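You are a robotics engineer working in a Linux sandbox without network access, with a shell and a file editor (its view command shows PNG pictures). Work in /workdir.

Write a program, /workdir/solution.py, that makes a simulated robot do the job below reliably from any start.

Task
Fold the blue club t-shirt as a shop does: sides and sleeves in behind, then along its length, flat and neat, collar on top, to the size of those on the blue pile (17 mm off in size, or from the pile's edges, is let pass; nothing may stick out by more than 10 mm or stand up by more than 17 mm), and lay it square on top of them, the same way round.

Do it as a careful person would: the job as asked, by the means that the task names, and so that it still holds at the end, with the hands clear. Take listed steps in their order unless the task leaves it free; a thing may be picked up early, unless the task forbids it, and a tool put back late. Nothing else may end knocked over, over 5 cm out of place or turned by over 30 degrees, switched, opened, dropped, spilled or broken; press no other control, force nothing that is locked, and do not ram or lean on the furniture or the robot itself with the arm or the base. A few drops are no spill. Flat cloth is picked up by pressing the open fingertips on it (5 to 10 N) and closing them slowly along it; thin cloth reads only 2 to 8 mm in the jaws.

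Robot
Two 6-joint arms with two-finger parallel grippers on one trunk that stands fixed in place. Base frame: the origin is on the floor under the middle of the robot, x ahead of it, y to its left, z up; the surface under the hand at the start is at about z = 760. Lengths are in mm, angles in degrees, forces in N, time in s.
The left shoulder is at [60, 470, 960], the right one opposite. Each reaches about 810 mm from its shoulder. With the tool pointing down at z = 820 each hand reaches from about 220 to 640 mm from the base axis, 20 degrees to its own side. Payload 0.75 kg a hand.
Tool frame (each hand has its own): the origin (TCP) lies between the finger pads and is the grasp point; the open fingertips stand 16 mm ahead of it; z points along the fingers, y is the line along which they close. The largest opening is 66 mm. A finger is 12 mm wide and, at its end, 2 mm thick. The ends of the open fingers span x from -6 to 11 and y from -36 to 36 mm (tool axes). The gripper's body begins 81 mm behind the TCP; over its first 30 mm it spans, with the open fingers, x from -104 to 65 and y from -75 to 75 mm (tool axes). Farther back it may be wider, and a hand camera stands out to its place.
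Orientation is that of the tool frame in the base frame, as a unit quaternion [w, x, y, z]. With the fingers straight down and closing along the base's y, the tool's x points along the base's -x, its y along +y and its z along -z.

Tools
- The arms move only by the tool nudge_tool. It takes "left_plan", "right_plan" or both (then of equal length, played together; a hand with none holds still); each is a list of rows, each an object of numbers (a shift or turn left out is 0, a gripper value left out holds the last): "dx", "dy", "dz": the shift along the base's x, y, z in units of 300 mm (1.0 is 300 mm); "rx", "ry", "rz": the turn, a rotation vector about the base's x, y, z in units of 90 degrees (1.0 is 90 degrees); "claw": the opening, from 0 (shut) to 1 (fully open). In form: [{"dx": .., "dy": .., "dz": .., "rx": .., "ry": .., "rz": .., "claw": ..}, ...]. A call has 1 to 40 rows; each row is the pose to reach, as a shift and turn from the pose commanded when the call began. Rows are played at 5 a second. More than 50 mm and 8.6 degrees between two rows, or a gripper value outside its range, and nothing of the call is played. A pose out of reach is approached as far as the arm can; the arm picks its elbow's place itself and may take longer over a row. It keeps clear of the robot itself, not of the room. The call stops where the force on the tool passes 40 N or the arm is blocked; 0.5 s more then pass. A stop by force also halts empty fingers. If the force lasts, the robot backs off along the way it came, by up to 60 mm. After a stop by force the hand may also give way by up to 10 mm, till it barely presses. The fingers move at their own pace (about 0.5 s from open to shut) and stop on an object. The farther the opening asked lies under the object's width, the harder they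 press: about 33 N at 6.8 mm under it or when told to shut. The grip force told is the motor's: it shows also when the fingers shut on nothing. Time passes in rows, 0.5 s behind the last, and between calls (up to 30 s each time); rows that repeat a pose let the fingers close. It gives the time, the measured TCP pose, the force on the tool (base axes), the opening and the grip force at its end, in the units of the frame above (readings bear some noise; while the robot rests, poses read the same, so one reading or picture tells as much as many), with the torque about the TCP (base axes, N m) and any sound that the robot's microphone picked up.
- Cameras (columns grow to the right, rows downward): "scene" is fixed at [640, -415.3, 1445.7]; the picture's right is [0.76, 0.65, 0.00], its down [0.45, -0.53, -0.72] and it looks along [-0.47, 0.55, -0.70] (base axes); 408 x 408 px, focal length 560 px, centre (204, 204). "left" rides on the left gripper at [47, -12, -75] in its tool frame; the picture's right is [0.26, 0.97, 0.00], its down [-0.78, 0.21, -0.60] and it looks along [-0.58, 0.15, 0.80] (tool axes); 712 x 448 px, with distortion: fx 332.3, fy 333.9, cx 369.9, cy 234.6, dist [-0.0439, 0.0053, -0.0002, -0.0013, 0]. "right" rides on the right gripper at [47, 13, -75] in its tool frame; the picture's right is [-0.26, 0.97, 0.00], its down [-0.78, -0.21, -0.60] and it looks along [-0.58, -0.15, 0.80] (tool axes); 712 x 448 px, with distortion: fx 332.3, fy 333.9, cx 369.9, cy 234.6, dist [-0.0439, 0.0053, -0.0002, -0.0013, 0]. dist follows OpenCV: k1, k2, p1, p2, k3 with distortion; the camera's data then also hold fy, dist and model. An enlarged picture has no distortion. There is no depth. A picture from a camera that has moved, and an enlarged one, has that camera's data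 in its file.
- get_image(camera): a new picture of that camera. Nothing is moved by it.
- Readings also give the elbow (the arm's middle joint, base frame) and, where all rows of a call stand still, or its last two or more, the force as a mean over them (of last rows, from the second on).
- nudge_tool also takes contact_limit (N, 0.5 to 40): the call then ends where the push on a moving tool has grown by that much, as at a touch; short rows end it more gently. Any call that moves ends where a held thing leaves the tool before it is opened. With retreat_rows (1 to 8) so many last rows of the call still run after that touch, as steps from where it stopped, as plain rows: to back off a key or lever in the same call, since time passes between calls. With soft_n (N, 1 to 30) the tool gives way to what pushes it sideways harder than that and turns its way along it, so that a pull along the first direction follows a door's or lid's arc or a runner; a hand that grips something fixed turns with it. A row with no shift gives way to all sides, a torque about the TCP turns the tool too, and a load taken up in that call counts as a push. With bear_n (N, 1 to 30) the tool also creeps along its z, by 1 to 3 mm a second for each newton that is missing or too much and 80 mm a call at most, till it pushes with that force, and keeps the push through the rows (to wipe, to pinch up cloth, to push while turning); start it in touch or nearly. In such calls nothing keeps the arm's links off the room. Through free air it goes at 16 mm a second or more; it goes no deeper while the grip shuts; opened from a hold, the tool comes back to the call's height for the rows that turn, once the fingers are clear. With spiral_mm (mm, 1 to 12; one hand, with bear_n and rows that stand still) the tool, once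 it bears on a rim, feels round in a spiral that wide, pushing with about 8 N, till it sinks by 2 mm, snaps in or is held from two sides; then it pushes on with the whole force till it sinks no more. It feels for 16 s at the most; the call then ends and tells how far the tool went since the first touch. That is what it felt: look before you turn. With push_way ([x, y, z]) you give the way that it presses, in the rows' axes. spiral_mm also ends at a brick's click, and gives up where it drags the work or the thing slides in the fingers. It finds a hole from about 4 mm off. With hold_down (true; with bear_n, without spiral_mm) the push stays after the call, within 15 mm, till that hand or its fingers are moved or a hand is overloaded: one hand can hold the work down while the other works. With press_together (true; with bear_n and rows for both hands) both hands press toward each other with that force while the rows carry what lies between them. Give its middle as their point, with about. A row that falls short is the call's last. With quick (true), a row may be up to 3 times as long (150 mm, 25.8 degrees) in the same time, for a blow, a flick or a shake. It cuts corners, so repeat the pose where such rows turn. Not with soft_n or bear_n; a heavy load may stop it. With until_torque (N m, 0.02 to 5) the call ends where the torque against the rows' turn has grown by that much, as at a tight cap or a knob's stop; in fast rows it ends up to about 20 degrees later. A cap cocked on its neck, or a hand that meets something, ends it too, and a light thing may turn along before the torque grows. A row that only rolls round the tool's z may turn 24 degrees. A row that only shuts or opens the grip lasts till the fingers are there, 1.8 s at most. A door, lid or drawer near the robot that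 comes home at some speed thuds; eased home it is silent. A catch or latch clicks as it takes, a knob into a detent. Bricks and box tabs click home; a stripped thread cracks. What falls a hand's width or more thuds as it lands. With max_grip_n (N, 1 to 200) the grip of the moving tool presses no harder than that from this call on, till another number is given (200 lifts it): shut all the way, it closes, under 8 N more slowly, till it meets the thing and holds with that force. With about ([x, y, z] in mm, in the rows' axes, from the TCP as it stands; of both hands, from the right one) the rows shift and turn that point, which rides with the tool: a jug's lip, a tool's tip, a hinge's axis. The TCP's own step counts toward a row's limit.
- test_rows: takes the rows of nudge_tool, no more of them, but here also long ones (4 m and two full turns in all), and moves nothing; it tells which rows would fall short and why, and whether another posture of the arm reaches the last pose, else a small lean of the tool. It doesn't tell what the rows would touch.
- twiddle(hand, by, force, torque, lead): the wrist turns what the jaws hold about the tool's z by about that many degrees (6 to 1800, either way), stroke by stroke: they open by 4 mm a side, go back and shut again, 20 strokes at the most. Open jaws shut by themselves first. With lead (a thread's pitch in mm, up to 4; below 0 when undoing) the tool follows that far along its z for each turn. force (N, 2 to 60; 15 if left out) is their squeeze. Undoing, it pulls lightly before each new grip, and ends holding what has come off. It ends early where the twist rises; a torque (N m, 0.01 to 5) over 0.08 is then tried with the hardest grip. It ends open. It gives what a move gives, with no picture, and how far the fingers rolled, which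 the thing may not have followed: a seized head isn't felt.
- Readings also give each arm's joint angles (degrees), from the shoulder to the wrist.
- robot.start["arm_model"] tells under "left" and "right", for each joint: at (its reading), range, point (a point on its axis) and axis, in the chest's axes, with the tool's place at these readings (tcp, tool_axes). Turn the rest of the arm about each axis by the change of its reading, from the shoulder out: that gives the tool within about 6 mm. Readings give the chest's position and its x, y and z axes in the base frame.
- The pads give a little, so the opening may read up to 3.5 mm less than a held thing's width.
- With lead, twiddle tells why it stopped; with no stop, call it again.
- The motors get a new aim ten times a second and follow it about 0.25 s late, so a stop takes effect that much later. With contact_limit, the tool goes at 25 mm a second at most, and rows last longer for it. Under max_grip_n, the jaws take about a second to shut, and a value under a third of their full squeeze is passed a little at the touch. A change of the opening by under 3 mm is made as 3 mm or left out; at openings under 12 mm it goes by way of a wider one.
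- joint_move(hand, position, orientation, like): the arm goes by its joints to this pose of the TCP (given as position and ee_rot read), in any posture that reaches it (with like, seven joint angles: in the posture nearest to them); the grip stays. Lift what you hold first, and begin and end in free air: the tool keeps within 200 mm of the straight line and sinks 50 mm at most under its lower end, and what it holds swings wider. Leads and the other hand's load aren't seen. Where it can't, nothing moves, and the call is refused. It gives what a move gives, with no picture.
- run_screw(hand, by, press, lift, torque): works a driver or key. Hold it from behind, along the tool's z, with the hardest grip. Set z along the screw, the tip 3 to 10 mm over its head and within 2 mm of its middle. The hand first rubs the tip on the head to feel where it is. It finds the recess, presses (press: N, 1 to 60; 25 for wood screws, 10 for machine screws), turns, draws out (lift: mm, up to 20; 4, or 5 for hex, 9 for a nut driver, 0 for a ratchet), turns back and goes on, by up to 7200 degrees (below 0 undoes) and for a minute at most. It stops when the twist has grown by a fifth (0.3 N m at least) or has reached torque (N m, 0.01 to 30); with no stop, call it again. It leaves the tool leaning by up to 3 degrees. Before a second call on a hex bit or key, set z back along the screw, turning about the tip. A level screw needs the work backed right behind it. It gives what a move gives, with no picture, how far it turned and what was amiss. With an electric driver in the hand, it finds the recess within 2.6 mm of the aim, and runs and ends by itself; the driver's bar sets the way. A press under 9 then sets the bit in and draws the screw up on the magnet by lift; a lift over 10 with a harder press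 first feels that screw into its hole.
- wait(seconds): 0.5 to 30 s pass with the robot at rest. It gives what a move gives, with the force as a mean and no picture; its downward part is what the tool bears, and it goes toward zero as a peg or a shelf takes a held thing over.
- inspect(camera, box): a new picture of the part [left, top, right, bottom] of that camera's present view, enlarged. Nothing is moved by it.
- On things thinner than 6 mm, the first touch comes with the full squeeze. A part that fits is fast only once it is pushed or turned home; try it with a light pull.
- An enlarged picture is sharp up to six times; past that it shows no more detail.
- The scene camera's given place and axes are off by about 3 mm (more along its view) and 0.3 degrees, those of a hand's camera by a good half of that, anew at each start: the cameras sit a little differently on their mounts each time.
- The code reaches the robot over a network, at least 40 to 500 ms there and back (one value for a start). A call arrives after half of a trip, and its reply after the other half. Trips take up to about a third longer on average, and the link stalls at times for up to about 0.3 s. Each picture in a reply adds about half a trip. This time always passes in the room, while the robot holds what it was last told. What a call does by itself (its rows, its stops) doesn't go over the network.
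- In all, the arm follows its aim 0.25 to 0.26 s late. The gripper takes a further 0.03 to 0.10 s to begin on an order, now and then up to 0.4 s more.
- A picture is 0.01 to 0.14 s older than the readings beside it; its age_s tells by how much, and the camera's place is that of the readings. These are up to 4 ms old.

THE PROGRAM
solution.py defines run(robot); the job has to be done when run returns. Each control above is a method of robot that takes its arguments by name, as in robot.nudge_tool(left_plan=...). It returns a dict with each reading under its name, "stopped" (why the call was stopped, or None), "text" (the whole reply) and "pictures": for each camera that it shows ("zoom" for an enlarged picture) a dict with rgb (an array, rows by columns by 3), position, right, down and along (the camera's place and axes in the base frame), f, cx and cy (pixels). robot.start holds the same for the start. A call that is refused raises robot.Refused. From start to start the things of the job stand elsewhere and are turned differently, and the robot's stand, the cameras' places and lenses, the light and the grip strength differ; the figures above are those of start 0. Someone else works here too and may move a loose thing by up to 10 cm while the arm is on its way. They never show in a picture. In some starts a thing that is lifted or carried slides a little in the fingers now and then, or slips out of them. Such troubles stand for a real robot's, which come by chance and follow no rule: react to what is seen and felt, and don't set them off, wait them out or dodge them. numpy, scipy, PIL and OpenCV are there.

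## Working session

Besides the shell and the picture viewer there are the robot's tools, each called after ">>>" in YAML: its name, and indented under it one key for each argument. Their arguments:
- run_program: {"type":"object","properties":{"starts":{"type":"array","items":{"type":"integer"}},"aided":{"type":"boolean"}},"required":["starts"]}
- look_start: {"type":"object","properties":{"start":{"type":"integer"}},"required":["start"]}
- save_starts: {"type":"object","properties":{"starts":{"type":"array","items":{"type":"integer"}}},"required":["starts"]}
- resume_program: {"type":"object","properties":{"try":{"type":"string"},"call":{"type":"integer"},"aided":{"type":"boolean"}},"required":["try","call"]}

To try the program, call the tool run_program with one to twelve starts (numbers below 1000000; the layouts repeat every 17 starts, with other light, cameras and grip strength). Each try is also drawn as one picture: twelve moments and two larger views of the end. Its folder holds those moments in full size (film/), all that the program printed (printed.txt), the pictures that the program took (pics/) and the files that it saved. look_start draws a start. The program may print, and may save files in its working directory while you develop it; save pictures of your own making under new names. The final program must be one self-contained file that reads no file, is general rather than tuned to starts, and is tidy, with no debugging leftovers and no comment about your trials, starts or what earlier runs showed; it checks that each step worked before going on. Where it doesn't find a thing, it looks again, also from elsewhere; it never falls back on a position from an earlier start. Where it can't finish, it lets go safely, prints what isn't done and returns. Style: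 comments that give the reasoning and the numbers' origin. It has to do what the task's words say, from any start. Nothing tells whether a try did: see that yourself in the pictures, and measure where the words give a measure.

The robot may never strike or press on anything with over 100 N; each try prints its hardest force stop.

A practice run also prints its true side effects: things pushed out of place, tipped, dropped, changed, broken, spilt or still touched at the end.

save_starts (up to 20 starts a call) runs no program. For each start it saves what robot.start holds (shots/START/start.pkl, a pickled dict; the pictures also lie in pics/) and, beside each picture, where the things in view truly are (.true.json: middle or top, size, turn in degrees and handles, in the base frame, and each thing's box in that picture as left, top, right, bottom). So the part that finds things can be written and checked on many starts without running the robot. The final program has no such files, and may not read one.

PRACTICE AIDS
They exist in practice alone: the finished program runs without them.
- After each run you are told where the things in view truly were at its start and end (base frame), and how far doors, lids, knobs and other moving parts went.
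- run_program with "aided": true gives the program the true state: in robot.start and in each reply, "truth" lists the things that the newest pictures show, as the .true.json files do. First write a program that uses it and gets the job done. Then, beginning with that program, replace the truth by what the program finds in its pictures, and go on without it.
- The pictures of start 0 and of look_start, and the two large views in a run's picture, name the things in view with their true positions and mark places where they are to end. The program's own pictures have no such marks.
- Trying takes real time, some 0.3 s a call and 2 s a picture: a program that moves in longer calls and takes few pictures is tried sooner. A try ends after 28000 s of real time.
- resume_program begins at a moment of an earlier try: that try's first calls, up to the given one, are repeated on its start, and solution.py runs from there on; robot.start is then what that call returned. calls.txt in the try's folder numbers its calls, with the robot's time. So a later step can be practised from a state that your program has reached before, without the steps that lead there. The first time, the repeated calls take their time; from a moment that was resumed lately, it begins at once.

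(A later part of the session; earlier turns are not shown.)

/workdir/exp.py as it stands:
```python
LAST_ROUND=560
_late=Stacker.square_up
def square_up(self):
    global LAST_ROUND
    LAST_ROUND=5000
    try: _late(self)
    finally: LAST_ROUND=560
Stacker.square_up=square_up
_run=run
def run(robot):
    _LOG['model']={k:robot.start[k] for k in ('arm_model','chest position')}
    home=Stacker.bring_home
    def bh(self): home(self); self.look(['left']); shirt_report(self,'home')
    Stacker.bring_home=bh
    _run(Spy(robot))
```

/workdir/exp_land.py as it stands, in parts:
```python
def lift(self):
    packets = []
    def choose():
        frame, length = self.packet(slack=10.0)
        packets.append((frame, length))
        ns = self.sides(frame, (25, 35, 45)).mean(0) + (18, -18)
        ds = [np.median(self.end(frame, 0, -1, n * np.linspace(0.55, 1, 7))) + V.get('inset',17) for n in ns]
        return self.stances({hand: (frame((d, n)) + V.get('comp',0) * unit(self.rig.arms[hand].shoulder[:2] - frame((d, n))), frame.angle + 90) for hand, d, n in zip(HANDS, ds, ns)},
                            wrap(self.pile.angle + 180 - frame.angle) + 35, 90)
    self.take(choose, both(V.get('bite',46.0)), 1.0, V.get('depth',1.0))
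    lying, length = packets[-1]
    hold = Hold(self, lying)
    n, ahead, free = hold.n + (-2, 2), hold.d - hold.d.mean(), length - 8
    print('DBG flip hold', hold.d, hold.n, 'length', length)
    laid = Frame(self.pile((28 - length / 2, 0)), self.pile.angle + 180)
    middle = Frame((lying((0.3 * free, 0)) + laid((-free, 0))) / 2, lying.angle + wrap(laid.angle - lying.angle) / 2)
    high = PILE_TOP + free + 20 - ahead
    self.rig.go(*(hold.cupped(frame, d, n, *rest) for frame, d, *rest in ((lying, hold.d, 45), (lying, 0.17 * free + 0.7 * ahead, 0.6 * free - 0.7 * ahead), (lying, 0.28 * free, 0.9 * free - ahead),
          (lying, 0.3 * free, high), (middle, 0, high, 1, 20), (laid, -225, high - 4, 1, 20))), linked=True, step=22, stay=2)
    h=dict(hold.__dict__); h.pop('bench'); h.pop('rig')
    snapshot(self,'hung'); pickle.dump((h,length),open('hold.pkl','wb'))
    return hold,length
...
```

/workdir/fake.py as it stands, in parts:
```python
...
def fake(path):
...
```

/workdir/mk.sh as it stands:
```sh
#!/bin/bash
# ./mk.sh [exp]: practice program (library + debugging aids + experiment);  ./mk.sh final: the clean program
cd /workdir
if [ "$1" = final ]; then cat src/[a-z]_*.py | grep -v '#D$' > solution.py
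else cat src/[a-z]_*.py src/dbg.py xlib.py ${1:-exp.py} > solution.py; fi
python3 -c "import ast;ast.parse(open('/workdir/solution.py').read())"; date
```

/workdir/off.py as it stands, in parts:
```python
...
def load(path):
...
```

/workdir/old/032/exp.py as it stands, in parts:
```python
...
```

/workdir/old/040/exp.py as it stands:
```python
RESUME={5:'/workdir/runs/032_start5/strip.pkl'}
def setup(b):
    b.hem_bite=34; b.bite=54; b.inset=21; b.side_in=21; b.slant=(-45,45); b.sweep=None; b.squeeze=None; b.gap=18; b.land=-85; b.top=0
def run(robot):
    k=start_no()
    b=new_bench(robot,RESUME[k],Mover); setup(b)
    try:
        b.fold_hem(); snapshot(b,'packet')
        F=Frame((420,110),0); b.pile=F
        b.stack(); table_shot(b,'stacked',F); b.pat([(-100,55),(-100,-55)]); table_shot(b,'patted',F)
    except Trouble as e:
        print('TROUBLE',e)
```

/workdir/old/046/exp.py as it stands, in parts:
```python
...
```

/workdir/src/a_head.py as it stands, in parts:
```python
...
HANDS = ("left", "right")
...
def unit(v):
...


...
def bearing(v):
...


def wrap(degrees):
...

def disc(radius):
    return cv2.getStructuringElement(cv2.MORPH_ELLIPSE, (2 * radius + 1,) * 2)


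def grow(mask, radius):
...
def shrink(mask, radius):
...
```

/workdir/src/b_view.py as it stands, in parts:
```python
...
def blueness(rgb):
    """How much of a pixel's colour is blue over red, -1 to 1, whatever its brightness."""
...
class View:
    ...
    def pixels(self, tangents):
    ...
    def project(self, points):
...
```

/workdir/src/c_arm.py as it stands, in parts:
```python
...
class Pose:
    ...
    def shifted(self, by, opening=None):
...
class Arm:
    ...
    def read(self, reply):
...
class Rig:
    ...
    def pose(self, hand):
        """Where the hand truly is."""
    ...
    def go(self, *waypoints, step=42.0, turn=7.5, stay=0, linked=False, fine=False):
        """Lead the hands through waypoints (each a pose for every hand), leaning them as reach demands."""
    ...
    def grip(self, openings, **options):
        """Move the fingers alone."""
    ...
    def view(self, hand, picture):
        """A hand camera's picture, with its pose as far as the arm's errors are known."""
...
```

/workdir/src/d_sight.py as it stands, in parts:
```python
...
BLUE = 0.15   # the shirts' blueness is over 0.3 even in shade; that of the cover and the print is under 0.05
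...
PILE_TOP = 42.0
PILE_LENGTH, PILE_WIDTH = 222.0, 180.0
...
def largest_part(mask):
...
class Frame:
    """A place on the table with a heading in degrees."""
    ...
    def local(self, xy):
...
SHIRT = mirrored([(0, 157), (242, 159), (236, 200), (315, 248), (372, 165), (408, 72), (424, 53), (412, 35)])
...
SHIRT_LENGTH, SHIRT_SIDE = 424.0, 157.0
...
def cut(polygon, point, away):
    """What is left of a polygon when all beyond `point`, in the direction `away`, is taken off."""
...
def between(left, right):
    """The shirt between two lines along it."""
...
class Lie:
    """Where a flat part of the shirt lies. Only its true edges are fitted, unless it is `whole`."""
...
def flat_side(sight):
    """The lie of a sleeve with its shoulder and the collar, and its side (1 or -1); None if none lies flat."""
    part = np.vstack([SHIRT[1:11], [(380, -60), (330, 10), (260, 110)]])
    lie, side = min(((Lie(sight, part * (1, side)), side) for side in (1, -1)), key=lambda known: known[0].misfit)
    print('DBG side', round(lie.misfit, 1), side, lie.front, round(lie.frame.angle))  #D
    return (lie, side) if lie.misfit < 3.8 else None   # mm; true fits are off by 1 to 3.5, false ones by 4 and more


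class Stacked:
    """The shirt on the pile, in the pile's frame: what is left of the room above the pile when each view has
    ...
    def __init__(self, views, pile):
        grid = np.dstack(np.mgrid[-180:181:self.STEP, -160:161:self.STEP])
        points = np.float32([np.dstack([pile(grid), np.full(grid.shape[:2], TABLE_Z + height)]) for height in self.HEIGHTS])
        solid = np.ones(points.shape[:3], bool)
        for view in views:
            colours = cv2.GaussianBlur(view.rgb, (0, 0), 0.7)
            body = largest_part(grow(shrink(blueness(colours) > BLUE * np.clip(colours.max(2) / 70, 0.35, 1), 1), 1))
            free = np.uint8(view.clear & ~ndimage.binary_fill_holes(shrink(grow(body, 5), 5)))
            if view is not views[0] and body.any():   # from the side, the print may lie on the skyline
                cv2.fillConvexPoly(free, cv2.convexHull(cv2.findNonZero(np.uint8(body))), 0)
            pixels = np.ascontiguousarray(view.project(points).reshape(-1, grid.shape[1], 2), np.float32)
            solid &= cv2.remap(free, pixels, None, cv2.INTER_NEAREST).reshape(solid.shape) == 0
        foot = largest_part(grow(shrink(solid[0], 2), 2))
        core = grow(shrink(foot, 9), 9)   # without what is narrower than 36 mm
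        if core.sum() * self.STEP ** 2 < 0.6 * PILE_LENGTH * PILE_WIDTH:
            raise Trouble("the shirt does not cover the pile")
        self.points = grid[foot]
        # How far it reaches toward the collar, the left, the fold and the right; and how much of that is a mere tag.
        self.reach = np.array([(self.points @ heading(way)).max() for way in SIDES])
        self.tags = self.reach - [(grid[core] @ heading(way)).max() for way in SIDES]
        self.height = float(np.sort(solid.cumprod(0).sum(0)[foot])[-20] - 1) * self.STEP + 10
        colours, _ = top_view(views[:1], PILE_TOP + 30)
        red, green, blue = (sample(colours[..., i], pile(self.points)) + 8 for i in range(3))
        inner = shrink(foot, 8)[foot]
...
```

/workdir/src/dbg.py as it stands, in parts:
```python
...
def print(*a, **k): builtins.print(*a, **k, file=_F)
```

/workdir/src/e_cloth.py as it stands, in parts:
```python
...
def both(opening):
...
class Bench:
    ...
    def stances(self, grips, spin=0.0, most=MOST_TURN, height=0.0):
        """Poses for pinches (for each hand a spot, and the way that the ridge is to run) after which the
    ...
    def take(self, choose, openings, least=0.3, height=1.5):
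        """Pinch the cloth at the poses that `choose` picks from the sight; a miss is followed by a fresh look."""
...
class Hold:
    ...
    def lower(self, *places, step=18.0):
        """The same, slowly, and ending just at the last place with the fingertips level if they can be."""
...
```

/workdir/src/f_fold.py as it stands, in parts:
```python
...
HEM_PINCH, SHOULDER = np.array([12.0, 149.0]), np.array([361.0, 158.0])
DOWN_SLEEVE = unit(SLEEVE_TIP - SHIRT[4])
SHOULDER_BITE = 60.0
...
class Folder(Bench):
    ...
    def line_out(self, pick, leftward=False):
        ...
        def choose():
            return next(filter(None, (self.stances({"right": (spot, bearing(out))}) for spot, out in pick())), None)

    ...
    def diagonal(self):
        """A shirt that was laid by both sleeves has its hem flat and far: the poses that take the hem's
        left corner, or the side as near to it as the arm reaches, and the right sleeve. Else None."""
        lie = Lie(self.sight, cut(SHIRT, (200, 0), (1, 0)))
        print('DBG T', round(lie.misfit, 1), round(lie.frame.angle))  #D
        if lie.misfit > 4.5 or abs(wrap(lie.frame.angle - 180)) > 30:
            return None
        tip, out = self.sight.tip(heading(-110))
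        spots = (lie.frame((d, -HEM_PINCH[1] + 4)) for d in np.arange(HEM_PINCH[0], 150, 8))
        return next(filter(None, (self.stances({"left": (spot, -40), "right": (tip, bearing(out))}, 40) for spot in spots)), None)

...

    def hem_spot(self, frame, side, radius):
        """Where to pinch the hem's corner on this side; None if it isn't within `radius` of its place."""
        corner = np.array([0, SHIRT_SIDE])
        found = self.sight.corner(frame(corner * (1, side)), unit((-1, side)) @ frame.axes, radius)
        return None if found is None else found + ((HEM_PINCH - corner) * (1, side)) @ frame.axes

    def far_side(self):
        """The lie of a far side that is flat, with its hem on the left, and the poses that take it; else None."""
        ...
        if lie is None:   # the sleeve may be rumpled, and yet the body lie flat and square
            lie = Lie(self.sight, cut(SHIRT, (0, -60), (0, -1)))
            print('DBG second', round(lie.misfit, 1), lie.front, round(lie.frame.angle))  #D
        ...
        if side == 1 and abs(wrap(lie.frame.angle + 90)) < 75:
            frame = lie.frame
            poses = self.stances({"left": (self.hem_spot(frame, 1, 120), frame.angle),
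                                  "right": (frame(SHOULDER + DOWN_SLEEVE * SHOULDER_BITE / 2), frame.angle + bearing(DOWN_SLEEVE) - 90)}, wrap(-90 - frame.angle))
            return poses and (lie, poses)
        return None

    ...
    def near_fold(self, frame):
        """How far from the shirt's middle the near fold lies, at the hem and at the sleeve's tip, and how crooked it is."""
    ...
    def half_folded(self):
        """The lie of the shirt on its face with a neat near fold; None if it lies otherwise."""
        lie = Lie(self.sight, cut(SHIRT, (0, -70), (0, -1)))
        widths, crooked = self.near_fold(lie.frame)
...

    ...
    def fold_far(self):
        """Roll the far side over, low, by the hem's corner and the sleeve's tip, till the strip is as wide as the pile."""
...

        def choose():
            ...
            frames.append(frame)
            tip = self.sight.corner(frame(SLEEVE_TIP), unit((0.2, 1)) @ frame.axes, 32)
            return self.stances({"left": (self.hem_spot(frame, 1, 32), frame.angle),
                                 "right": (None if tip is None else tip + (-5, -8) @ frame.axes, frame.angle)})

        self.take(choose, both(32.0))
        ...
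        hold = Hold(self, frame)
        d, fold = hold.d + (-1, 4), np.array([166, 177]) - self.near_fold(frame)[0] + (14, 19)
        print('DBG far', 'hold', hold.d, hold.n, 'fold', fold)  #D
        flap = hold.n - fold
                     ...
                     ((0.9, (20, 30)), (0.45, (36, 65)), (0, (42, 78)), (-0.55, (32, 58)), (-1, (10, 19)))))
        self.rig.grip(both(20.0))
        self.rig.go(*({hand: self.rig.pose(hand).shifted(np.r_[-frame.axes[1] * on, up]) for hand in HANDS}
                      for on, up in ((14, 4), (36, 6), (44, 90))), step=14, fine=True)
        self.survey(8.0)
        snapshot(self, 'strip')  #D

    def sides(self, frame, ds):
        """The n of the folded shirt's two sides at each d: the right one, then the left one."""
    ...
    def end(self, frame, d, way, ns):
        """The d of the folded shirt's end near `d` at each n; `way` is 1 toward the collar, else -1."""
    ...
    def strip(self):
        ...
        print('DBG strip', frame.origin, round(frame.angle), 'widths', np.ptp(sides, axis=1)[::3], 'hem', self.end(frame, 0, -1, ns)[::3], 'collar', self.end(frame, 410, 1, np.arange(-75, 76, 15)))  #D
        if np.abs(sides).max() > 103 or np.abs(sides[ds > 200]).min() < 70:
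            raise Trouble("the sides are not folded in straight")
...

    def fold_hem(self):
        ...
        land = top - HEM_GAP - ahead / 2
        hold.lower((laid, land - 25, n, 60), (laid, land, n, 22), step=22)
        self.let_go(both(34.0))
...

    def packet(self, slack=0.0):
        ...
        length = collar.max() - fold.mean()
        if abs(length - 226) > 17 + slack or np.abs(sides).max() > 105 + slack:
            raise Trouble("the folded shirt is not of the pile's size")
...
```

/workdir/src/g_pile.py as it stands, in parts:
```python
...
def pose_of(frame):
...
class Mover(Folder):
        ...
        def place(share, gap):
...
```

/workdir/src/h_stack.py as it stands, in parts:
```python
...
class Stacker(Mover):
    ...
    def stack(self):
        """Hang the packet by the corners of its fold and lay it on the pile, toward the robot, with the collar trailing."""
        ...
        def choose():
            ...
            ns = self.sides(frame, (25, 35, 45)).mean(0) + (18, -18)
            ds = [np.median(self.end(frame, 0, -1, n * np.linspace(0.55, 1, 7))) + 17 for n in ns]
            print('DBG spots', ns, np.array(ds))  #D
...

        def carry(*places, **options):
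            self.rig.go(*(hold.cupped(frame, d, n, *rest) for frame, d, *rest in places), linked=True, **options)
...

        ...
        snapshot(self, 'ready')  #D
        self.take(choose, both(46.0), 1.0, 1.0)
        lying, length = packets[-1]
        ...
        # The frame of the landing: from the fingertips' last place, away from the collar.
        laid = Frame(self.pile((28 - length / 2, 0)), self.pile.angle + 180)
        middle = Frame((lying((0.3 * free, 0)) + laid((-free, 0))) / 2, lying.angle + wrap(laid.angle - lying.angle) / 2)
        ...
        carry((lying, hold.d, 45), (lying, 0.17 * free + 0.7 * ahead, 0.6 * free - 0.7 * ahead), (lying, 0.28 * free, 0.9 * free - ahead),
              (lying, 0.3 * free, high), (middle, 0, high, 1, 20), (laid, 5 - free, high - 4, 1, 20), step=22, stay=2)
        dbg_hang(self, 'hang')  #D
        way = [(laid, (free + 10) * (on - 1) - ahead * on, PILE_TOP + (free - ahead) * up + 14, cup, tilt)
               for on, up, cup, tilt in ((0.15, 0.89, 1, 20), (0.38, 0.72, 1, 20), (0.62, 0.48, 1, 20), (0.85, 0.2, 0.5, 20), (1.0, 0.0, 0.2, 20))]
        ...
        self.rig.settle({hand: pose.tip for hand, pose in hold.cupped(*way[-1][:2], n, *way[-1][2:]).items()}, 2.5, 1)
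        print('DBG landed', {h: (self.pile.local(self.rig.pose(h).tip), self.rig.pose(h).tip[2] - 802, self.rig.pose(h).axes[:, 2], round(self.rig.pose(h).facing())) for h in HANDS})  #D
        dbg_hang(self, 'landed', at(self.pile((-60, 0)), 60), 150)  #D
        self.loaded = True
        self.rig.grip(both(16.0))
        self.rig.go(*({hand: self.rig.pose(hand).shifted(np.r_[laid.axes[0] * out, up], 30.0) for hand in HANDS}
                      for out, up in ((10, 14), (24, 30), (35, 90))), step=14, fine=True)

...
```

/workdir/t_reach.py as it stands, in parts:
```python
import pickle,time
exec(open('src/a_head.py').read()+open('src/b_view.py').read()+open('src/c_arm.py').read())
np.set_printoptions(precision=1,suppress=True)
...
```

```bash
cd /workdir && for d in runs/042_start*; do echo $d $(grep -h "DBG half" $d/log.txt | tail -1 | cut -c1-80); grep -h "DBG far\|DBG strip" $d/log.txt | uniq | cut -c1-100 | head -2; done; grep -n -A8 "hold = Hold(self, frame)" old/040/f_fold.py | cut -c1-170; python3 crop.py '*_strip' 050 0 280 -470 50 1.2 3 34 36 37 39 41 44 46 48 49 50
```

```text
runs/042_start0 DBG half 3.1 False [391.8 -1.2] 272 [79.7 81.1] 3
DBG far hold [ 14.1 306.8] [140.7 242.1] fold [100.3 114.9]
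DBG strip [399.    5.5] 274 widths [156.  167.5 175.5 177.  182.5 186.  180. ] hem [ 1.   1.5  2.   
runs/042_start1 DBG half 2.9 False [371.2 4.1] 276 [82. 94.4] 4
DBG far hold [  6.7 322. ] [137.3 225.3] fold [ 98.  101.6]
DBG strip [379.6   8.1] 275 widths [168.  174.5 177.5 172.  172.5 177.  177. ] hem [-3.5 -2.5 -6.  -
runs/042_start10 DBG half 2.9 False [402.3 5. ] 270 [88.1 84.5] 5
DBG far hold [ 26.3 299.8] [149.5 234.4] fold [ 91.9 111.5]
DBG strip [410.6   7.8] 271 widths [179.5 187.  193.  190.5 188.5 187.  178. ] hem [-6.  -4.   0.   
runs/042_start11 DBG half 2.9 False [386. 1.5] 270 [91.7 87.4] 8
DBG far hold [ 13.  308.3] [145.6 231.5] fold [ 88.3 108.6]
DBG strip [384.6   2.5] 272 widths [168.  175.  178.  182.5 181.5 190.  177. ] hem [-6.  -3.5 -4.  -
runs/042_start13 DBG half 2.3 False [425.9 -2.5] 274 [74.9 87.6] 7
DBG far hold [ 15.1 303.2] [143.3 239.5] fold [105.1 108.4]
DBG strip [436.    0.7] 274 widths [158.  164.5 168.  166.5 166.  165.  177. ] hem [-1.5  0.   0.  -
runs/042_start14 DBG half 3.0 False [367.6 0.6] 276 [67.5 85. ] 4
DBG far hold [ 10.3 320.2] [139.  242.1] fold [112.5 111. ]
DBG strip [392.6   5.7] 273 widths [165.  168.  170.5 169.5 166.5 170.5 176.5] hem [  0.5  -2.5  -6.
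runs/042_start15
runs/042_start2 DBG half 4.6 False [389.3 5.6] 271 [101.2 99.2] 7
runs/042_start3
runs/042_start4 DBG half 3.6 False [389.6 -0.3] 271 [97.1 92.4] 2
DBG far hold [  5.9 303.2] [144.9 231.6] fold [ 82.9 103.6]
DBG strip [382.6   5.8] 273 widths [166.  178.  183.  185.5 182.5 183.  193.5] hem [-8.  -3.5 -3.5 -
runs/042_start6 DBG half 3.5 False [386.3 1. ] 269 [95.8 79.8] 4
DBG far hold [ 25.3 315. ] [151.7 229.3] fold [ 84.2 116.2]
DBG strip [382.6   1.4] 272 widths [161.5 181.  185.5 185.5 182.5 181.  175. ] hem [-10.5  -7.5  -5.
runs/042_start8 DBG half 3.7 False [374.8 -0.3] 274 [84.5 96.7] 5
DBG far hold [  0.5 323.5] [137.9 224.5] fold [95.5 99.3]
DBG strip [380.7   5. ] 272 widths [166.  177.  178.  181.  181.  181.5 175. ] hem [ -6.5 -12.5  -7.
180:        hold = Hold(self, frame)
181-        d, fold = hold.d + (-1, 4), np.array([165, 180]) - self.near_fold(frame)[0] + (14, 19)
182-        print('DBG far', 'hold', hold.d, hold.n, 'fold', fold)
183-        flap = hold.n - fold
184-        hold.lower(*((frame, d, fold + flap * share, height) for share, height in
185-                     ((0.9, (20, 30)), (0.45, (36, 65)), (0, (42, 78)), (-0.55, (32, 58)), (-1, (10, 19)))))
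186-        self.let_go(both(32.0), -frame.axes[1])
187-        self.survey(8.0)
188-
```

View /workdir/v/m.png

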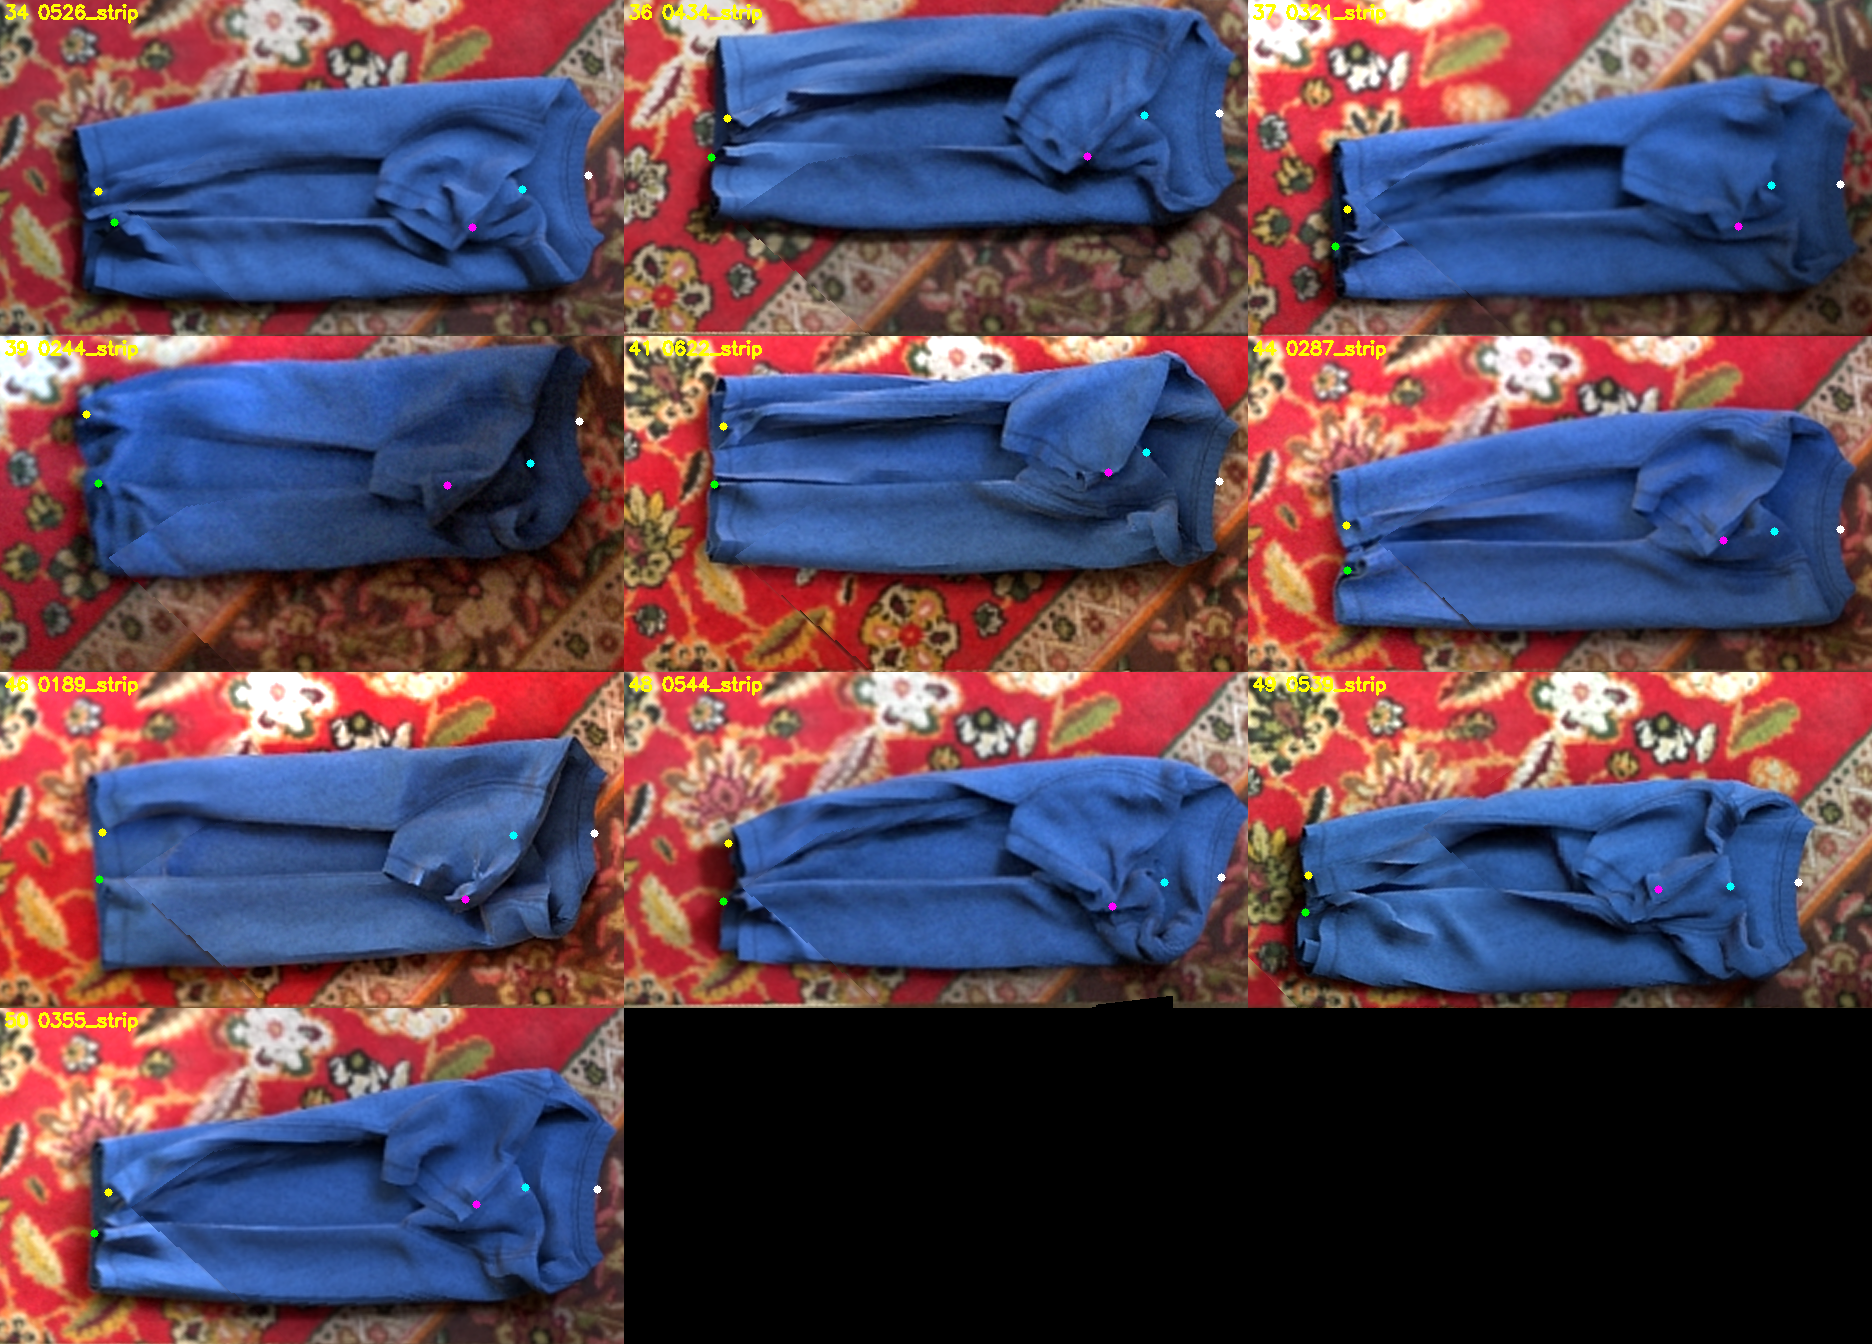

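```bash
cd /workdir && python3 - <<'E'
import re
def sub(f,a,b,n=1):
    s=open(f).read(); assert s.count(a)>=1,(f,a); open(f,'w').write(s.replace(a,b) if n==0 else s.replace(a,b,n))
F='src/f_fold.py'
sub('src/a_head.py','''def disc(radius):''','''def first(options):
    """The first of the options that is there; None if none is."""
    return next(filter(None, options), None)


def disc(radius):''')
sub(F,'''return next(filter(None, (self.stances({"right": (spot, bearing(out))}) for spot, out in pick())), None)''','''return first(self.stances({"right": (spot, bearing(out))}) for spot, out in pick())''')
sub(F,'''return next(filter(None, (self.stances({"left": (spot, -40), "right": (tip, bearing(out))}, 40) for spot in spots)), None)''','''return first(self.stances({"left": (spot, -40), "right": (tip, bearing(out))}, 40) for spot in spots)''')
sub(F,'''    def hem_spot(self, frame, side, radius):
        """Where to pinch the hem's corner on this side; None if it isn't within `radius` of its place."""
        corner = np.array([0, SHIRT_SIDE])
        found = self.sight.corner(frame(corner * (1, side)), unit((-1, side)) @ frame.axes, radius)
        return None if found is None else found + ((HEM_PINCH - corner) * (1, side)) @ frame.axes
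''','''    def hem_spots(self, frame, radius, inset=0.0):
        """Where to pinch the hem's far corner, then spots farther in for an arm that falls short;
        none if the corner isn't within `radius` of its place."""
        corner = np.array([0, SHIRT_SIDE])
        found = self.sight.corner(frame(corner), unit((-1, 1)) @ frame.axes, radius)
        return [] if found is None else [found + (HEM_PINCH - corner + (inset, -by)) @ frame.axes for by in (0, 10, 20, 30)]
''')
sub(F,"lie = Lie(self.sight, cut(SHIRT, (0, -60), (0, -1)))","lie = Lie(self.sight, between(200, -60))")
sub(F,'''            frame = lie.frame
            poses = self.stances({"left": (self.hem_spot(frame, 1, 120), frame.angle),
                                  "right": (frame(SHOULDER + DOWN_SLEEVE * SHOULDER_BITE / 2), frame.angle + bearing(DOWN_SLEEVE) - 90)}, wrap(-90 - frame.angle))
''','''            frame = lie.frame
            shoulder = frame(SHOULDER + DOWN_SLEEVE * SHOULDER_BITE / 2), frame.angle + bearing(DOWN_SLEEVE) - 90
            poses = first(self.stances({"left": (spot, frame.angle), "right": shoulder}, wrap(-90 - frame.angle))
                          for spot in self.hem_spots(frame, 120))
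''')
sub(F,"lie = Lie(self.sight, cut(SHIRT, (0, -70), (0, -1)))","lie = Lie(self.sight, between(200, -70))")
sub(F,'''unit((0.2, 1)) @ frame.axes, 32)
            return self.stances({"left": (self.hem_spot(frame, 1, 32), frame.angle),
                                 "right": (None if tip is None else tip + (-5, -8) @ frame.axes, frame.angle)})
''','''unit((0.2, 1)) @ frame.axes, 55)
            sleeve = None if tip is None else tip + (-5, -8) @ frame.axes, frame.angle
            return first(self.stances({"left": (spot, frame.angle), "right": sleeve}) for spot in self.hem_spots(frame, 32, 5))
''')
sub(F,'''        d, fold = hold.d + (-1, 4), np.array([166, 177]) - self.near_fold(frame)[0] + (14, 19)
''','''        d, fold = hold.d + (-1, 4), np.clip((166, 177) - self.near_fold(frame)[0], (66, 70), (75, 105)) + (14, 19)
''')
sub(F,'''        self.rig.grip(both(20.0))
        self.rig.go(*({hand: self.rig.pose(hand).shifted(np.r_[-frame.axes[1] * on, up]) for hand in HANDS}
                      for on, up in ((14, 4), (36, 6), (44, 90))), step=14, fine=True)
''','''        self.rig.grip({"left": 30.0, "right": 20.0})
        self.rig.go(*({hand: self.rig.pose(hand).shifted(np.r_[-frame.axes[1] * on, up]) for hand, (on, up) in zip(HANDS, ways)}
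                      for ways in (((3, 14), (14, 4)), ((6, 40), (36, 6)), ((8, 95), (44, 90)))), step=14, fine=True)
''')
sub(F,"if np.abs(sides).max() > 103 or np.abs(sides[ds > 200]).min() < 70:","if np.abs(sides).max() > 103 or np.abs(sides[ds > 200]).min() < 70 or np.ptp(sides[0]) < 135:")
sub(F,"hold.lower((laid, land - 25, n, 60), (laid, land, n, 22), step=22)","hold.lower((laid, land - 25, n - 4, 60), (laid, land, n - 4, 22), step=22)")
sub(F,"if abs(length - 226) > 17 + slack","if abs(length - 217) > 16 + slack")
H='src/h_stack.py'
s=open(H).read()
a=s.index("            ds = [np.median(self.end(frame, 0, -1, n * np.linspace"); b=s.index("        def carry(")
s=s[:a]+'''            spots = [frame((np.median(self.end(frame, 0, -1, n * np.linspace(0.55, 1, 7))) + 13, n)) for n in ns]
            # On so thick a packet the fingertips ride up, and by 7 mm away from their shoulder.
            spots = [spot + 7 * unit(self.rig.arms[hand].shoulder[:2] - spot) for hand, spot in zip(HANDS, spots)]
            print('DBG spots', frame.local(spots).round().tolist())  #D
            return self.stances({hand: (spot, frame.angle + 90) for hand, spot in zip(HANDS, spots)},
                                wrap(self.pile.angle + 180 - frame.angle) + 35, 90)

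'''+s[b:]
s=s.replace("self.take(choose, both(46.0), 1.0, 1.0)","self.take(choose, both(42.0), 1.0, 1.0)")
s=s.replace("self.pile((28 - length / 2, 0))","self.pile((hold.d.mean() + 11 - length / 2, 0))")
s=s.replace("(laid, 5 - free, high - 4, 1, 20)","(laid, -225, high - 4, 1, 20)")
a=s.index("        way = [(laid, (free + 10)"); b=s.index("        print('DBG landed'")
s=s[:a]+'''        way = (-235, 205, 1), (-228, 165, 1), (-190, 150, 1), (-130, 128, 1), (-75, 95, 1), (-30, 55, 0.5), (0, 19, 0.2)
        carry(*((laid, d - ahead * max(1 + d / 200, 0), PILE_TOP + height - ahead * min(height / 200, 1), cup, 20)
                for d, height, cup in way), step=18)
'''+s[b:]
s=s.replace("self.rig.grip(both(16.0))","self.rig.grip(both(22.0))").replace("((10, 14), (24, 30), (35, 90))","((12, 5), (26, 10), (40, 18), (50, 35), (52, 90))")
open(H,'w').write(s)
D='src/d_sight.py'
sub(D,'''            body = largest_part(grow(shrink(blueness(colours) > BLUE * np.clip(colours.max(2) / 70, 0.35, 1), 1), 1))
''','''            pixels = np.ascontiguousarray(view.project(points).reshape(-1, grid.shape[1], 2), np.float32)
            # Of all that is blue in the picture, the shirt is what most of the room just above the pile shows.
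            labels, count = ndimage.label(grow(shrink(blueness(colours) > BLUE * np.clip(colours.max(2) / 70, 0.35, 1), 1), 1))
            shown = cv2.remap(np.float32(labels), pixels[:len(grid)], None, cv2.INTER_NEAREST)[np.abs(grid).max(2) < PILE_WIDTH / 2]
            body = labels == 1 + np.argmax(np.bincount(np.int32(shown), minlength=count + 2)[1:])
''')
sub(D,'''            pixels = np.ascontiguousarray(view.project(points).reshape(-1, grid.shape[1], 2), np.float32)
            solid &=''','''            solid &=''')
E
cat > t49.py <<'E'
from off import *
for f in sorted(glob.glob('runs/05*/*_exam.views')):
    V,T,X=load(f); F=Frame(*X['pile'])
    t=[t for t in T if t['name'].startswith('blue')][0]
    try:
        S=Stacked(V,F); print(f[5:],'reach',S.reach,'tags',S.tags,'h',S.height,t['top_z']-802,'askew',S.askew and round(S.askew))
    except Trouble as e: print(f,e)
E
python3 t49.py; cat fake.py t45.py | head -80
```

```text
050_start34/0680_exam.views reach [110.  98. 112.  92.] tags [0. 0. 0. 0.] h 44.0 43.0 askew -6
050_start34/0731_exam.views reach [110.  98. 112.  92.] tags [0. 0. 0. 0.] h 44.0 43.0 askew -6
050_start36/0594_exam.views reach [116.  94. 128.  88.] tags [4. 0. 2. 0.] h 52.0 51.0 askew -5
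050_start36/0638_exam.views reach [116.  94. 128.  88.] tags [4. 0. 0. 0.] h 52.0 51.0 askew -3
050_start37/0462_exam.views reach [104.  88. 134. 100.] tags [2. 2. 0. 0.] h 50.0 48.0 askew -8
050_start37/0504_exam.views reach [104.  88. 134. 100.] tags [2. 2. 0. 0.] h 50.0 48.0 askew -8
050_start41/0759_exam.views reach [106.  92. 126.  98.] tags [0. 0. 0. 0.] h 40.0 41.0 askew 5
050_start41/0795_exam.views reach [106.  92. 116.  98.] tags [0. 0. 0. 0.] h 46.0 45.0 askew 7
050_start41/0837_exam.views reach [106.  92. 116.  98.] tags [0. 0. 0. 0.] h 46.0 45.0 askew 7
050_start46/0340_exam.views reach [102.  90. 120. 104.] tags [0. 2. 0. 0.] h 48.0 46.0 askew -3
050_start46/0381_exam.views reach [102.  90. 120. 104.] tags [0. 2. 0. 2.] h 48.0 46.0 askew -2
050_start48/0698_exam.views reach [104.  94. 130. 116.] tags [0. 2. 0. 0.] h 42.0 43.0 askew -5
050_start48/0734_exam.views reach [102.  96. 132. 104.] tags [0. 2. 0. 0.] h 42.0 43.0 askew -4
050_start48/0771_exam.views reach [114.  94. 116. 106.] tags [0. 0. 0. 0.] h 42.0 43.0 askew -1
050_start49/0707_exam.views reach [100. 102. 120.  92.] tags [0. 0. 0. 0.] h 48.0 51.0 askew -1
050_start49/0753_exam.views reach [100. 100. 120.  92.] tags [0. 0. 0. 0.] h 48.0 51.0 askew -1
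050_start50/0498_exam.views reach [ 92.  94. 128.  92.] tags [0. 0. 0. 0.] h 52.0 53.0 askew 11
050_start50/0537_exam.views reach [ 92.  94. 128.  94.] tags [0. 0. 0. 2.] h 52.0 53.0 askew 12
051_start46/0354_exam.views reach [116.  94. 114. 108.] tags [0. 0. 2. 0.] h 38.0 39.0 askew -2
052_start46/0350_exam.views reach [114.  94. 116. 106.] tags [0. 0. 2. 0.] h 42.0 44.0 askew -2
054_start46/0350_exam.views reach [116.  92. 110. 108.] tags [0. 0. 0. 0.] h 34.0 35.0 askew -3
055_start46/0345_exam.views reach [116.  92. 106. 100.] tags [0. 0. 0. 0.] h 38.0 36.0 askew -2
# offline: a perfect robot, to check paths
exec(open('off.py').read())
exec(open('src/dbg.py').read().split('import builtins')[0]); exec(open('xlib.py').read())
class Fake:
    Refused=ZeroDivisionError
        d=pickle.load(open(path,'rb')); s.st={'clock':0,'text':'','stopped':None}
        for h in HANDS:
            a=d['arms'][h]; s.put(h,a['tcp'],a['axes'],66)
        s.start=dict(s.st); s.rows=0
    def put(s,h,p,ax,w):
        x,y,z,q=Rotation.from_matrix(ax).as_quat(); s.st.update({h+'_position':np.round(p,1).tolist(),h+'_ee_rot':[q,x,y,z],h+'_grip_width':w,h+'_joint angles':[0]*7,h+'_ft_force':0})
    def nudge_tool(s,**k):
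        worst={}; T={}
        for h in HANDS:
            if h+'_plan' in k:
                a=B.rig.arms[h]; T[h]=[]
                for r in k[h+'_plan']:
                    p=a.aim.tip+300*np.array([r['dx'],r['dy'],r['dz']]); ax=rot(np.array([r['rx'],r['ry'],r['rz']])*np.pi/2)@a.aim.axes
                    T[h].append((p+ax@TIP,ax)); worst[h]=min(worst.get(h,99),round(float(a.spare(p+ax@TIP,ax[None])[0]),1))
                w=r.get('claw'); s.put(h,p,ax,s.st[h+'_grip_width'] if w is None else max(w*66,3))
        g=min(gaps(l[0],l[1][None],r[0],r[1][None])[0,0] for l,r in zip(T['left'],T['right'])) if len(T)==2 else 999
        n=len(next(iter(T.values()))); s.st['clock']+=0.2*n+0.7
        s.st['text']='spare %s gap %d '%(worst,g)+' '.join('%s f%d l%d'%(h[0],Pose(*T[h][-1]).facing(),np.degrees(np.arccos(min(1,-T[h][-1][1][2,2])))) for h in T)
        return dict(s.st)
def fake(path):
    global B,PLAY,dbg_hang,snapshot,dump_views,exam_report,shirt_report
    PLAY=PLAY*0; dump_views=dbg_hang=snapshot=exam_report=shirt_report=lambda *a,**k:None
    B=b=new_bench(Fake(path),path,Stacker)
    for a in b.rig.arms.values(): a.sightings=[]; a.offset=a.rest=np.zeros(6); a.strain=np.zeros(3); a.aim=Pose(a.tcp,a.axes)
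    b.rig.look=lambda h:b.sight.views[0]; Sight.agrees=lambda *a:True
    b.survey=lambda *a:b.rig.go(outlook(OVER_SHIRT,0.9*max(0.0,b.edge-240)))
    b.look=lambda h:[]; b.see_pile=lambda:b.rig.go({'left':b.rig.arms['left'].gaze(at(b.pile.origin,42),-40,-15,420)})
    return b
exec(open('fake.py').read())
import builtins,io
from multiprocessing import Pool
def one(a):
    global print,TILT
    f,TILT,pile=a; L=[]
    print=lambda *a,**k:L.append(' '.join(map(str,a)))
    b=fake(f); b.fetch_pile=lambda:None; b.packet_=b.packet; b.packet=lambda slack=0:b.packet_(30)
    if pile: b.set_pile(Frame(pile[:2],pile[2]))
    try: b.stack()
    except Trouble as e: return str(e)
    k=[i for i,l in enumerate(L) if 'flip hold' in l][0]
    return ' | '.join(re.sub(r"[{}']|left|right|:",'',l[l.index('spare'):]) for l in L[k:] if 'spare' in l and 'n=1 ' not in l)+' landed '+' '.join(re.findall(r'array\((\[[^\]]*\])\)',[l for l in L if 'landed' in l][0]))
J=[(f,t,p) for f,p in (('runs/048_start17/0304_ready.pkl',(432,174,-1)),('runs/048_start19/0387_ready.pkl',(408,190,-1)),('runs/048_start19/0387_ready.pkl',(400,160,16)),('runs/048_start21/0535_ready.pkl',(476,192,-13)),('runs/048_start30/0519_ready.pkl',(468,165,-3)),('runs/048_start30/0519_ready.pkl',(471,157,-9))) for t in (20,)]
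for j,r in zip(J,Pool(2).map(one,J)): builtins.print(j[0][14:17],j[1:],r)
```

```bash
cd /workdir && cat > t50.py <<'E'
exec(open('fake.py').read())
import builtins
from multiprocessing import Pool
def one(f):
    global print
    L=[]; print=lambda *a,**k:L.append(' '.join(map(str,a)))
    b=fake(f); h=b.half_folded(); fs=b.far_side(); r=''
    if h:
        try: b.fold_far(); r='far ok '+' | '.join(re.sub(r"[{}']|left|right|:",'',l[l.index('spare'):l.index('gap')+7]) for l in L if 'spare' in l)[-130:]
        except Trouble as e: r=str(e)
    return f[14:-4],[l[4:60] for l in L if l.startswith(('DBG half','DBG side','DBG sec'))][:3],bool(h),bool(fs),r
J=sorted(glob.glob('runs/050_*/*_turn.pkl'))
for r in Pool(2).map(one,J): builtins.print(*r)
E
time python3 t50.py
cat > t51.py <<'E'
exec(open('fake.py').read())
import builtins,io
from multiprocessing import Pool
def one(f):
    global print
    L=[]; print=lambda *a,**k:L.append(' '.join(map(str,a)))
    b=fake(f); b.fetch_pile=lambda:None; b.packet_=b.packet; b.packet=lambda slack=0:b.packet_(30)
    try: b.stack()
    except Trouble as e: return str(e)
    k=[i for i,l in enumerate(L) if 'flip hold' in l][0]
    return str(pose_of(b.pile).round())+' '+' | '.join(re.sub(r"[{}']|left|right|:",'',l[l.index('spare'):]) for l in L[k:] if 'spare' in l and 'n=1 ' not in l)
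J=sorted(glob.glob('runs/050_*/*_ready.pkl'))
for j,r in zip(J,Pool(2).map(one,J)): builtins.print(j[14:17],r)
E
time python3 t51.py
```

```text
34/0444_turn ['half 2.1 True [407.7  40.2] 272 [136.5 136.5] 0', 'side 1.7 1 True 273'] False True 
34/0495_turn ['half 2.9 False [397.6 -22.7] 274 [81.8 97. ] 5', 'side 2.5 1 False 274', 'half 2.9 False [397.6 -22.7] 274 [81.8 97. ] 5'] True True far ok e  0.8,  0.0 gap 222 | spare  0.3,  0.3 gap 101 | spare  2.9,  21.2 gap 112 | spare  1.7,  19.0 gap 112 | spare  1.2,  1.1 gap 143
36/0287_turn ['half 4.8 False [349.4 -29.1] 280 [43.3 85.5] 5', 'side 1.6 1 False 276'] False True 
36/0329_turn ['half 4.1 True [400.6  41.9] 271 [136.5 136.5] 0', 'side 1.6 1 True 273'] False True 
36/0405_turn ['half 3.4 False [422.7 -32.5] 269 [93.3 87.9] 4', 'side 2.3 1 False 271', 'half 3.4 False [422.7 -32.5] 269 [93.3 87.9] 4'] True True far ok e  0.6,  0.3 gap 197 | spare  0.2,  0.0 gap 80  | spare  1.6,  22.2 gap 85  | spare  0.6,  20.0 gap 86  | spare  0.9,  0.9 gap 119
37/0200_turn ['half 3.6 False [369.7  39.7] 281 [129.1 135.9] 13', 'side 2.4 1 False 273'] False True 
37/0243_turn ['half 3.7 True [432.   31.4] 268 [136.5 136.5] 0', 'side 1.7 1 True 268'] False True 
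37/0289_turn ['half 3.8 False [413.6 -34.3] 270 [94.9 88.6] 3', 'side 2.4 1 False 269', 'half 3.8 False [413.6 -34.3] 270 [94.9 88.6] 3'] True True far ok   0.9,  -0.2 gap 198 | spare  0.1,  0.7 gap 119 | spare  1.4,  21.3 gap 119 | spare  0.2,  19.0 gap 119 | spare  1.2,  1.1 gap 147
39/0212_turn ['half 3.6 False [379.  -26.4] 280 [ 64.4 101.6] 8', 'side 4.2 1 False 275', 'second 3.5 False 280'] True True far ok   0.7,  -0.2 gap 169 | spare  0.4,  0.1 gap 83  | spare  1.0,  22.3 gap 90  | spare  0.3,  19.8 gap 91  | spare  1.0,  1.0 gap 128
41/0163_turn ['half 2.6 False [387.2 -32.4] 274 [73.9 89.5] 4', 'side 2.0 1 False 272', 'half 2.6 False [387.2 -32.4] 274 [73.9 89.5] 4'] True True far ok   2.3,  -0.2 gap 174 | spare  0.1,  0.1 gap 107 | spare  0.8,  20.9 gap 108 | spare  0.1,  18.6 gap 109 | spare  0.9,  1.0 gap 146
41/0544_turn ['half 2.0 True [387.8  49.9] 269 [136.5 136.5] 0', 'side 2.8 1 True 269'] False True 
41/0594_turn ['half 3.3 False [421.8 -29.3] 266 [91.2 74. ] 9', 'side 3.8 1 False 264', 'second 3.1 False 266'] True True far ok e  0.2,  0.7 gap 162 | spare  0.3,  2.3 gap 107 | spare  2.8,  23.4 gap 108 | spare  1.8,  21.0 gap 108 | spare  0.9,  1.0 gap 138
44/0165_turn ['half 6.4 False [380.9 -27.1] 273 [66.  75.2] 19', 'side 2.3 1 False 272'] False True 
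44/0209_turn ['half 2.5 True [430.6  35.7] 270 [136.5 136.5] 0', 'side 1.3 1 True 270'] False True 
44/0255_turn ['half 2.3 False [406.4 -30.1] 271 [80.  84.3] 3', 'side 2.2 1 False 271', 'half 2.3 False [406.4 -30.1] 271 [80.  84.3] 3'] True True far ok   1.3,  -0.1 gap 198 | spare  0.1,  0.3 gap 100 | spare  1.0,  22.6 gap 103 | spare  0.6,  20.2 gap 103 | spare  1.0,  1.1 gap 133
46/0157_turn ['half 2.6 False [397.9 -34.3] 273 [79.5 83.8] 6', 'side 3.9 1 False 272', 'second 2.4 False 273'] True True far ok   0.9,  -0.1 gap 230 | spare  0.1,  0.3 gap 97  | spare  2.7,  22.4 gap 111 | spare  1.6,  20.0 gap 111 | spare  1.2,  1.1 gap 142
47/0274_turn ['half 2.0 True [475.3  50.8] 274 [136.5 136.5] 0', 'side 4.0 1 True 272', 'second 2.0 True 274'] False True 
47/0331_turn ['half 2.1 False [469.9  -2.7] 268 [98.8 79.6] 4', 'side 3.9 1 False 267', 'second 2.0 False 268'] True True far ok   0.4,  -0.1 gap 232 | spare  0.1,  0.4 gap 95  | spare  2.6,  30.0 gap 107 | spare  1.9,  27.7 gap 108 | spare  0.6,  0.5 gap 141
48/0160_turn ['half 2.3 False [430.6 -50.6] 266 [104.5  84.9] 7', 'side 2.9 1 False 267'] False True 
48/0272_turn ['half 7.2 False [301.6 -42.7] 285 [38.3 67. ] 9', 'side 1.8 1 False 280'] False True 
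48/0316_turn ['half 3.1 True [427.3  26.6] 267 [136.7 136.2] 4', 'side 1.2 1 True 267'] False True 
48/0361_turn ['half 3.9 False [415.7 -39.9] 267 [90.6 79.2] 11', 'side 2.7 1 False 270', 'half 3.9 False [415.7 -39.9] 267 [90.6 79.2] 11'] True True far ok e  1.0,  1.7 gap 161 | spare  0.1,  2.8 gap 94  | spare  1.2,  22.4 gap 97  | spare  0.5,  20.1 gap 98  | spare  1.3,  1.1 gap 129
48/0517_turn ['half 3.8 False [414.4 -40.3] 269 [94.  84.9] 6', 'side 3.8 1 False 267', 'half 3.8 False [414.4 -40.3] 269 [94.  84.9] 6'] True True far ok   1.2,  -0.2 gap 212 | spare  0.2,  0.5 gap 116 | spare  1.8,  20.3 gap 117 | spare  0.8,  18.2 gap 118 | spare  1.3,  1.1 gap 148
49/0163_turn ['half 2.5 False [470.1  -6.8] 269 [104.7  97.4] 11', 'side 5.3 1 False 265', 'second 2.6 False 269'] False True 
49/0276_turn ['half 6.6 False [456.8  -6. ] 267 [98.2 75.4] 6', 'side 4.2 1 False 273', 'second 5.3 False 262'] False True 
49/0420_turn ['half 2.7 False [465.8  34.6] 273 [136.5 136.5] 0', 'side 3.5 1 False 270'] False True 
49/0460_turn ['half 2.5 True [458.3  43.8] 269 [136.5 136.5] 0', 'side 2.3 1 True 270'] False True 
49/0507_turn ['half 2.7 False [425.5   2.7] 271 [72.8 76.5] 6', 'side 4.8 1 False 272', 'second 2.5 False 271'] True True far ok e  0.3,  0.3 gap 216 | spare  0.1,  0.6 gap 77  | spare  0.7,  29.7 gap 77  | spare  0.2,  26.6 gap 78  | spare  0.1,  0.7 gap 114
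50/0161_turn ['half 2.0 False [397.  -25.5] 277 [ 83.8 103.5] 6', 'side 4.3 1 False 277', 'second 1.9 False 277'] True True far ok   1.7,  -0.2 gap 223 | spare  0.1,  0.2 gap 117 | spare  2.3,  23.5 gap 125 | spare  0.9,  20.9 gap 126 | spare  1.3,  1.1 gap 156
50/0247_turn ['half 2.4 True [417.9  40.8] 273 [136.5 136.5] 0', 'side 1.5 1 True 273'] False True 
50/0320_turn ['half 2.7 False [416.  -33.6] 270 [90.6 89.2] 9', 'side 4.1 1 False 272', 'second 2.7 False 270'] True True far ok   1.4,  -0.2 gap 188 | spare  0.4,  0.4 gap 98  | spare  2.0,  22.3 gap 100 | spare  1.0,  20.0 gap 100 | spare  1.3,  1.1 gap 132
34/ [419. 200.   5.] spare  0.2,  0.0 gap 26 l f-78 l61 r f-91 l70 | spare  0.0,  0.0 gap 41 l f-87 l28 r f-80 l25 | spare  0.2,  1.4 gap 39 l f-87 l28 r f-80 l25
36/ [403. 190.   2.] spare  0.0,  0.0 gap 24 l f-81 l61 r f-91 l70 | spare  0.7,  0.0 gap 50 l f-91 l36 r f-78 l22 | spare  0.0,  0.2 gap 35 l f-91 l36 r f-78 l22
37/ [445. 157.  -2.] spare  0.0,  0.0 gap 20 l f-85 l57 r f-96 l64 | spare  0.5,  0.0 gap 39 l f-94 l31 r f-82 l21 | spare  0.0,  0.1 gap 35 l f-94 l31 r f-82 l21
39/ [425. 162.   2.] spare  0.0,  0.0 gap 16 l f-86 l53 r f-87 l63 | spare  -0.7,  0.0 gap 24 l f-94 l22 r f-80 l20 | spare  0.9,  2.8 gap 24 l f-94 l22 r f-80 l20
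39/ [425. 162.   2.] spare  0.5,  0.0 gap 15 l f-97 l51 r f-67 l63 | spare  0.5,  0.5 gap 20 l f-104 l24 r f-60 l20 | spare  0.2,  2.6 gap 20 l f-104 l24 r f-60 l20
41/ [394. 200.   3.] spare  0.0,  0.0 gap 26 l f-80 l61 r f-90 l69 | spare  0.1,  0.0 gap 39 l f-89 l29 r f-78 l24 | spare  0.0,  0.6 gap 35 l f-89 l29 r f-78 l24
46/ [414. 156.   1.] spare  -2.3,  0.0 gap 30 l f-89 l64 r f-94 l59 | spare  0.7,  0.0 gap 58 l f-97 l39 r f-80 l20 | spare  1.6,  3.9 gap 58 l f-97 l39 r f-80 l20
48/ [400. 164.  10.] spare  0.2,  0.1 gap 20 l f-73 l58 r f-88 l68 | spare  0.3,  0.1 gap 13 l f-83 l19 r f-80 l20 | spare  1.3,  6.3 gap 13 l f-83 l21 r f-80 l20
49/ [437. 160.   7.] spare  -1.3,  0.0 gap 30 l f-78 l73 r f-85 l72 | spare  0.1,  0.1 gap 74 l f-86 l40 r f-79 l20 | spare  0.7,  5.6 gap 72 l f-86 l40 r f-79 l20
50/ [420. 147.   6.] spare  0.0,  0.0 gap 21 l f-77 l61 r f-92 l65 | spare  0.0,  0.1 gap 20 l f-86 l23 r f-82 l20 | spare  0.8,  6.7 gap 20 l f-86 l23 r f-82 l20
real	2m7.127s
user	4m0.192s
sys	0m3.420s

real	0m35.140s
user	0m54.333s
sys	0m1.497s
```

```bash
cd /workdir && mkdir -p old/056 && cp src/*.py old/056/ && sed -i 's/560/600/g' exp.py && ./mk.sh
```

```text
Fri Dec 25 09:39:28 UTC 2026
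```

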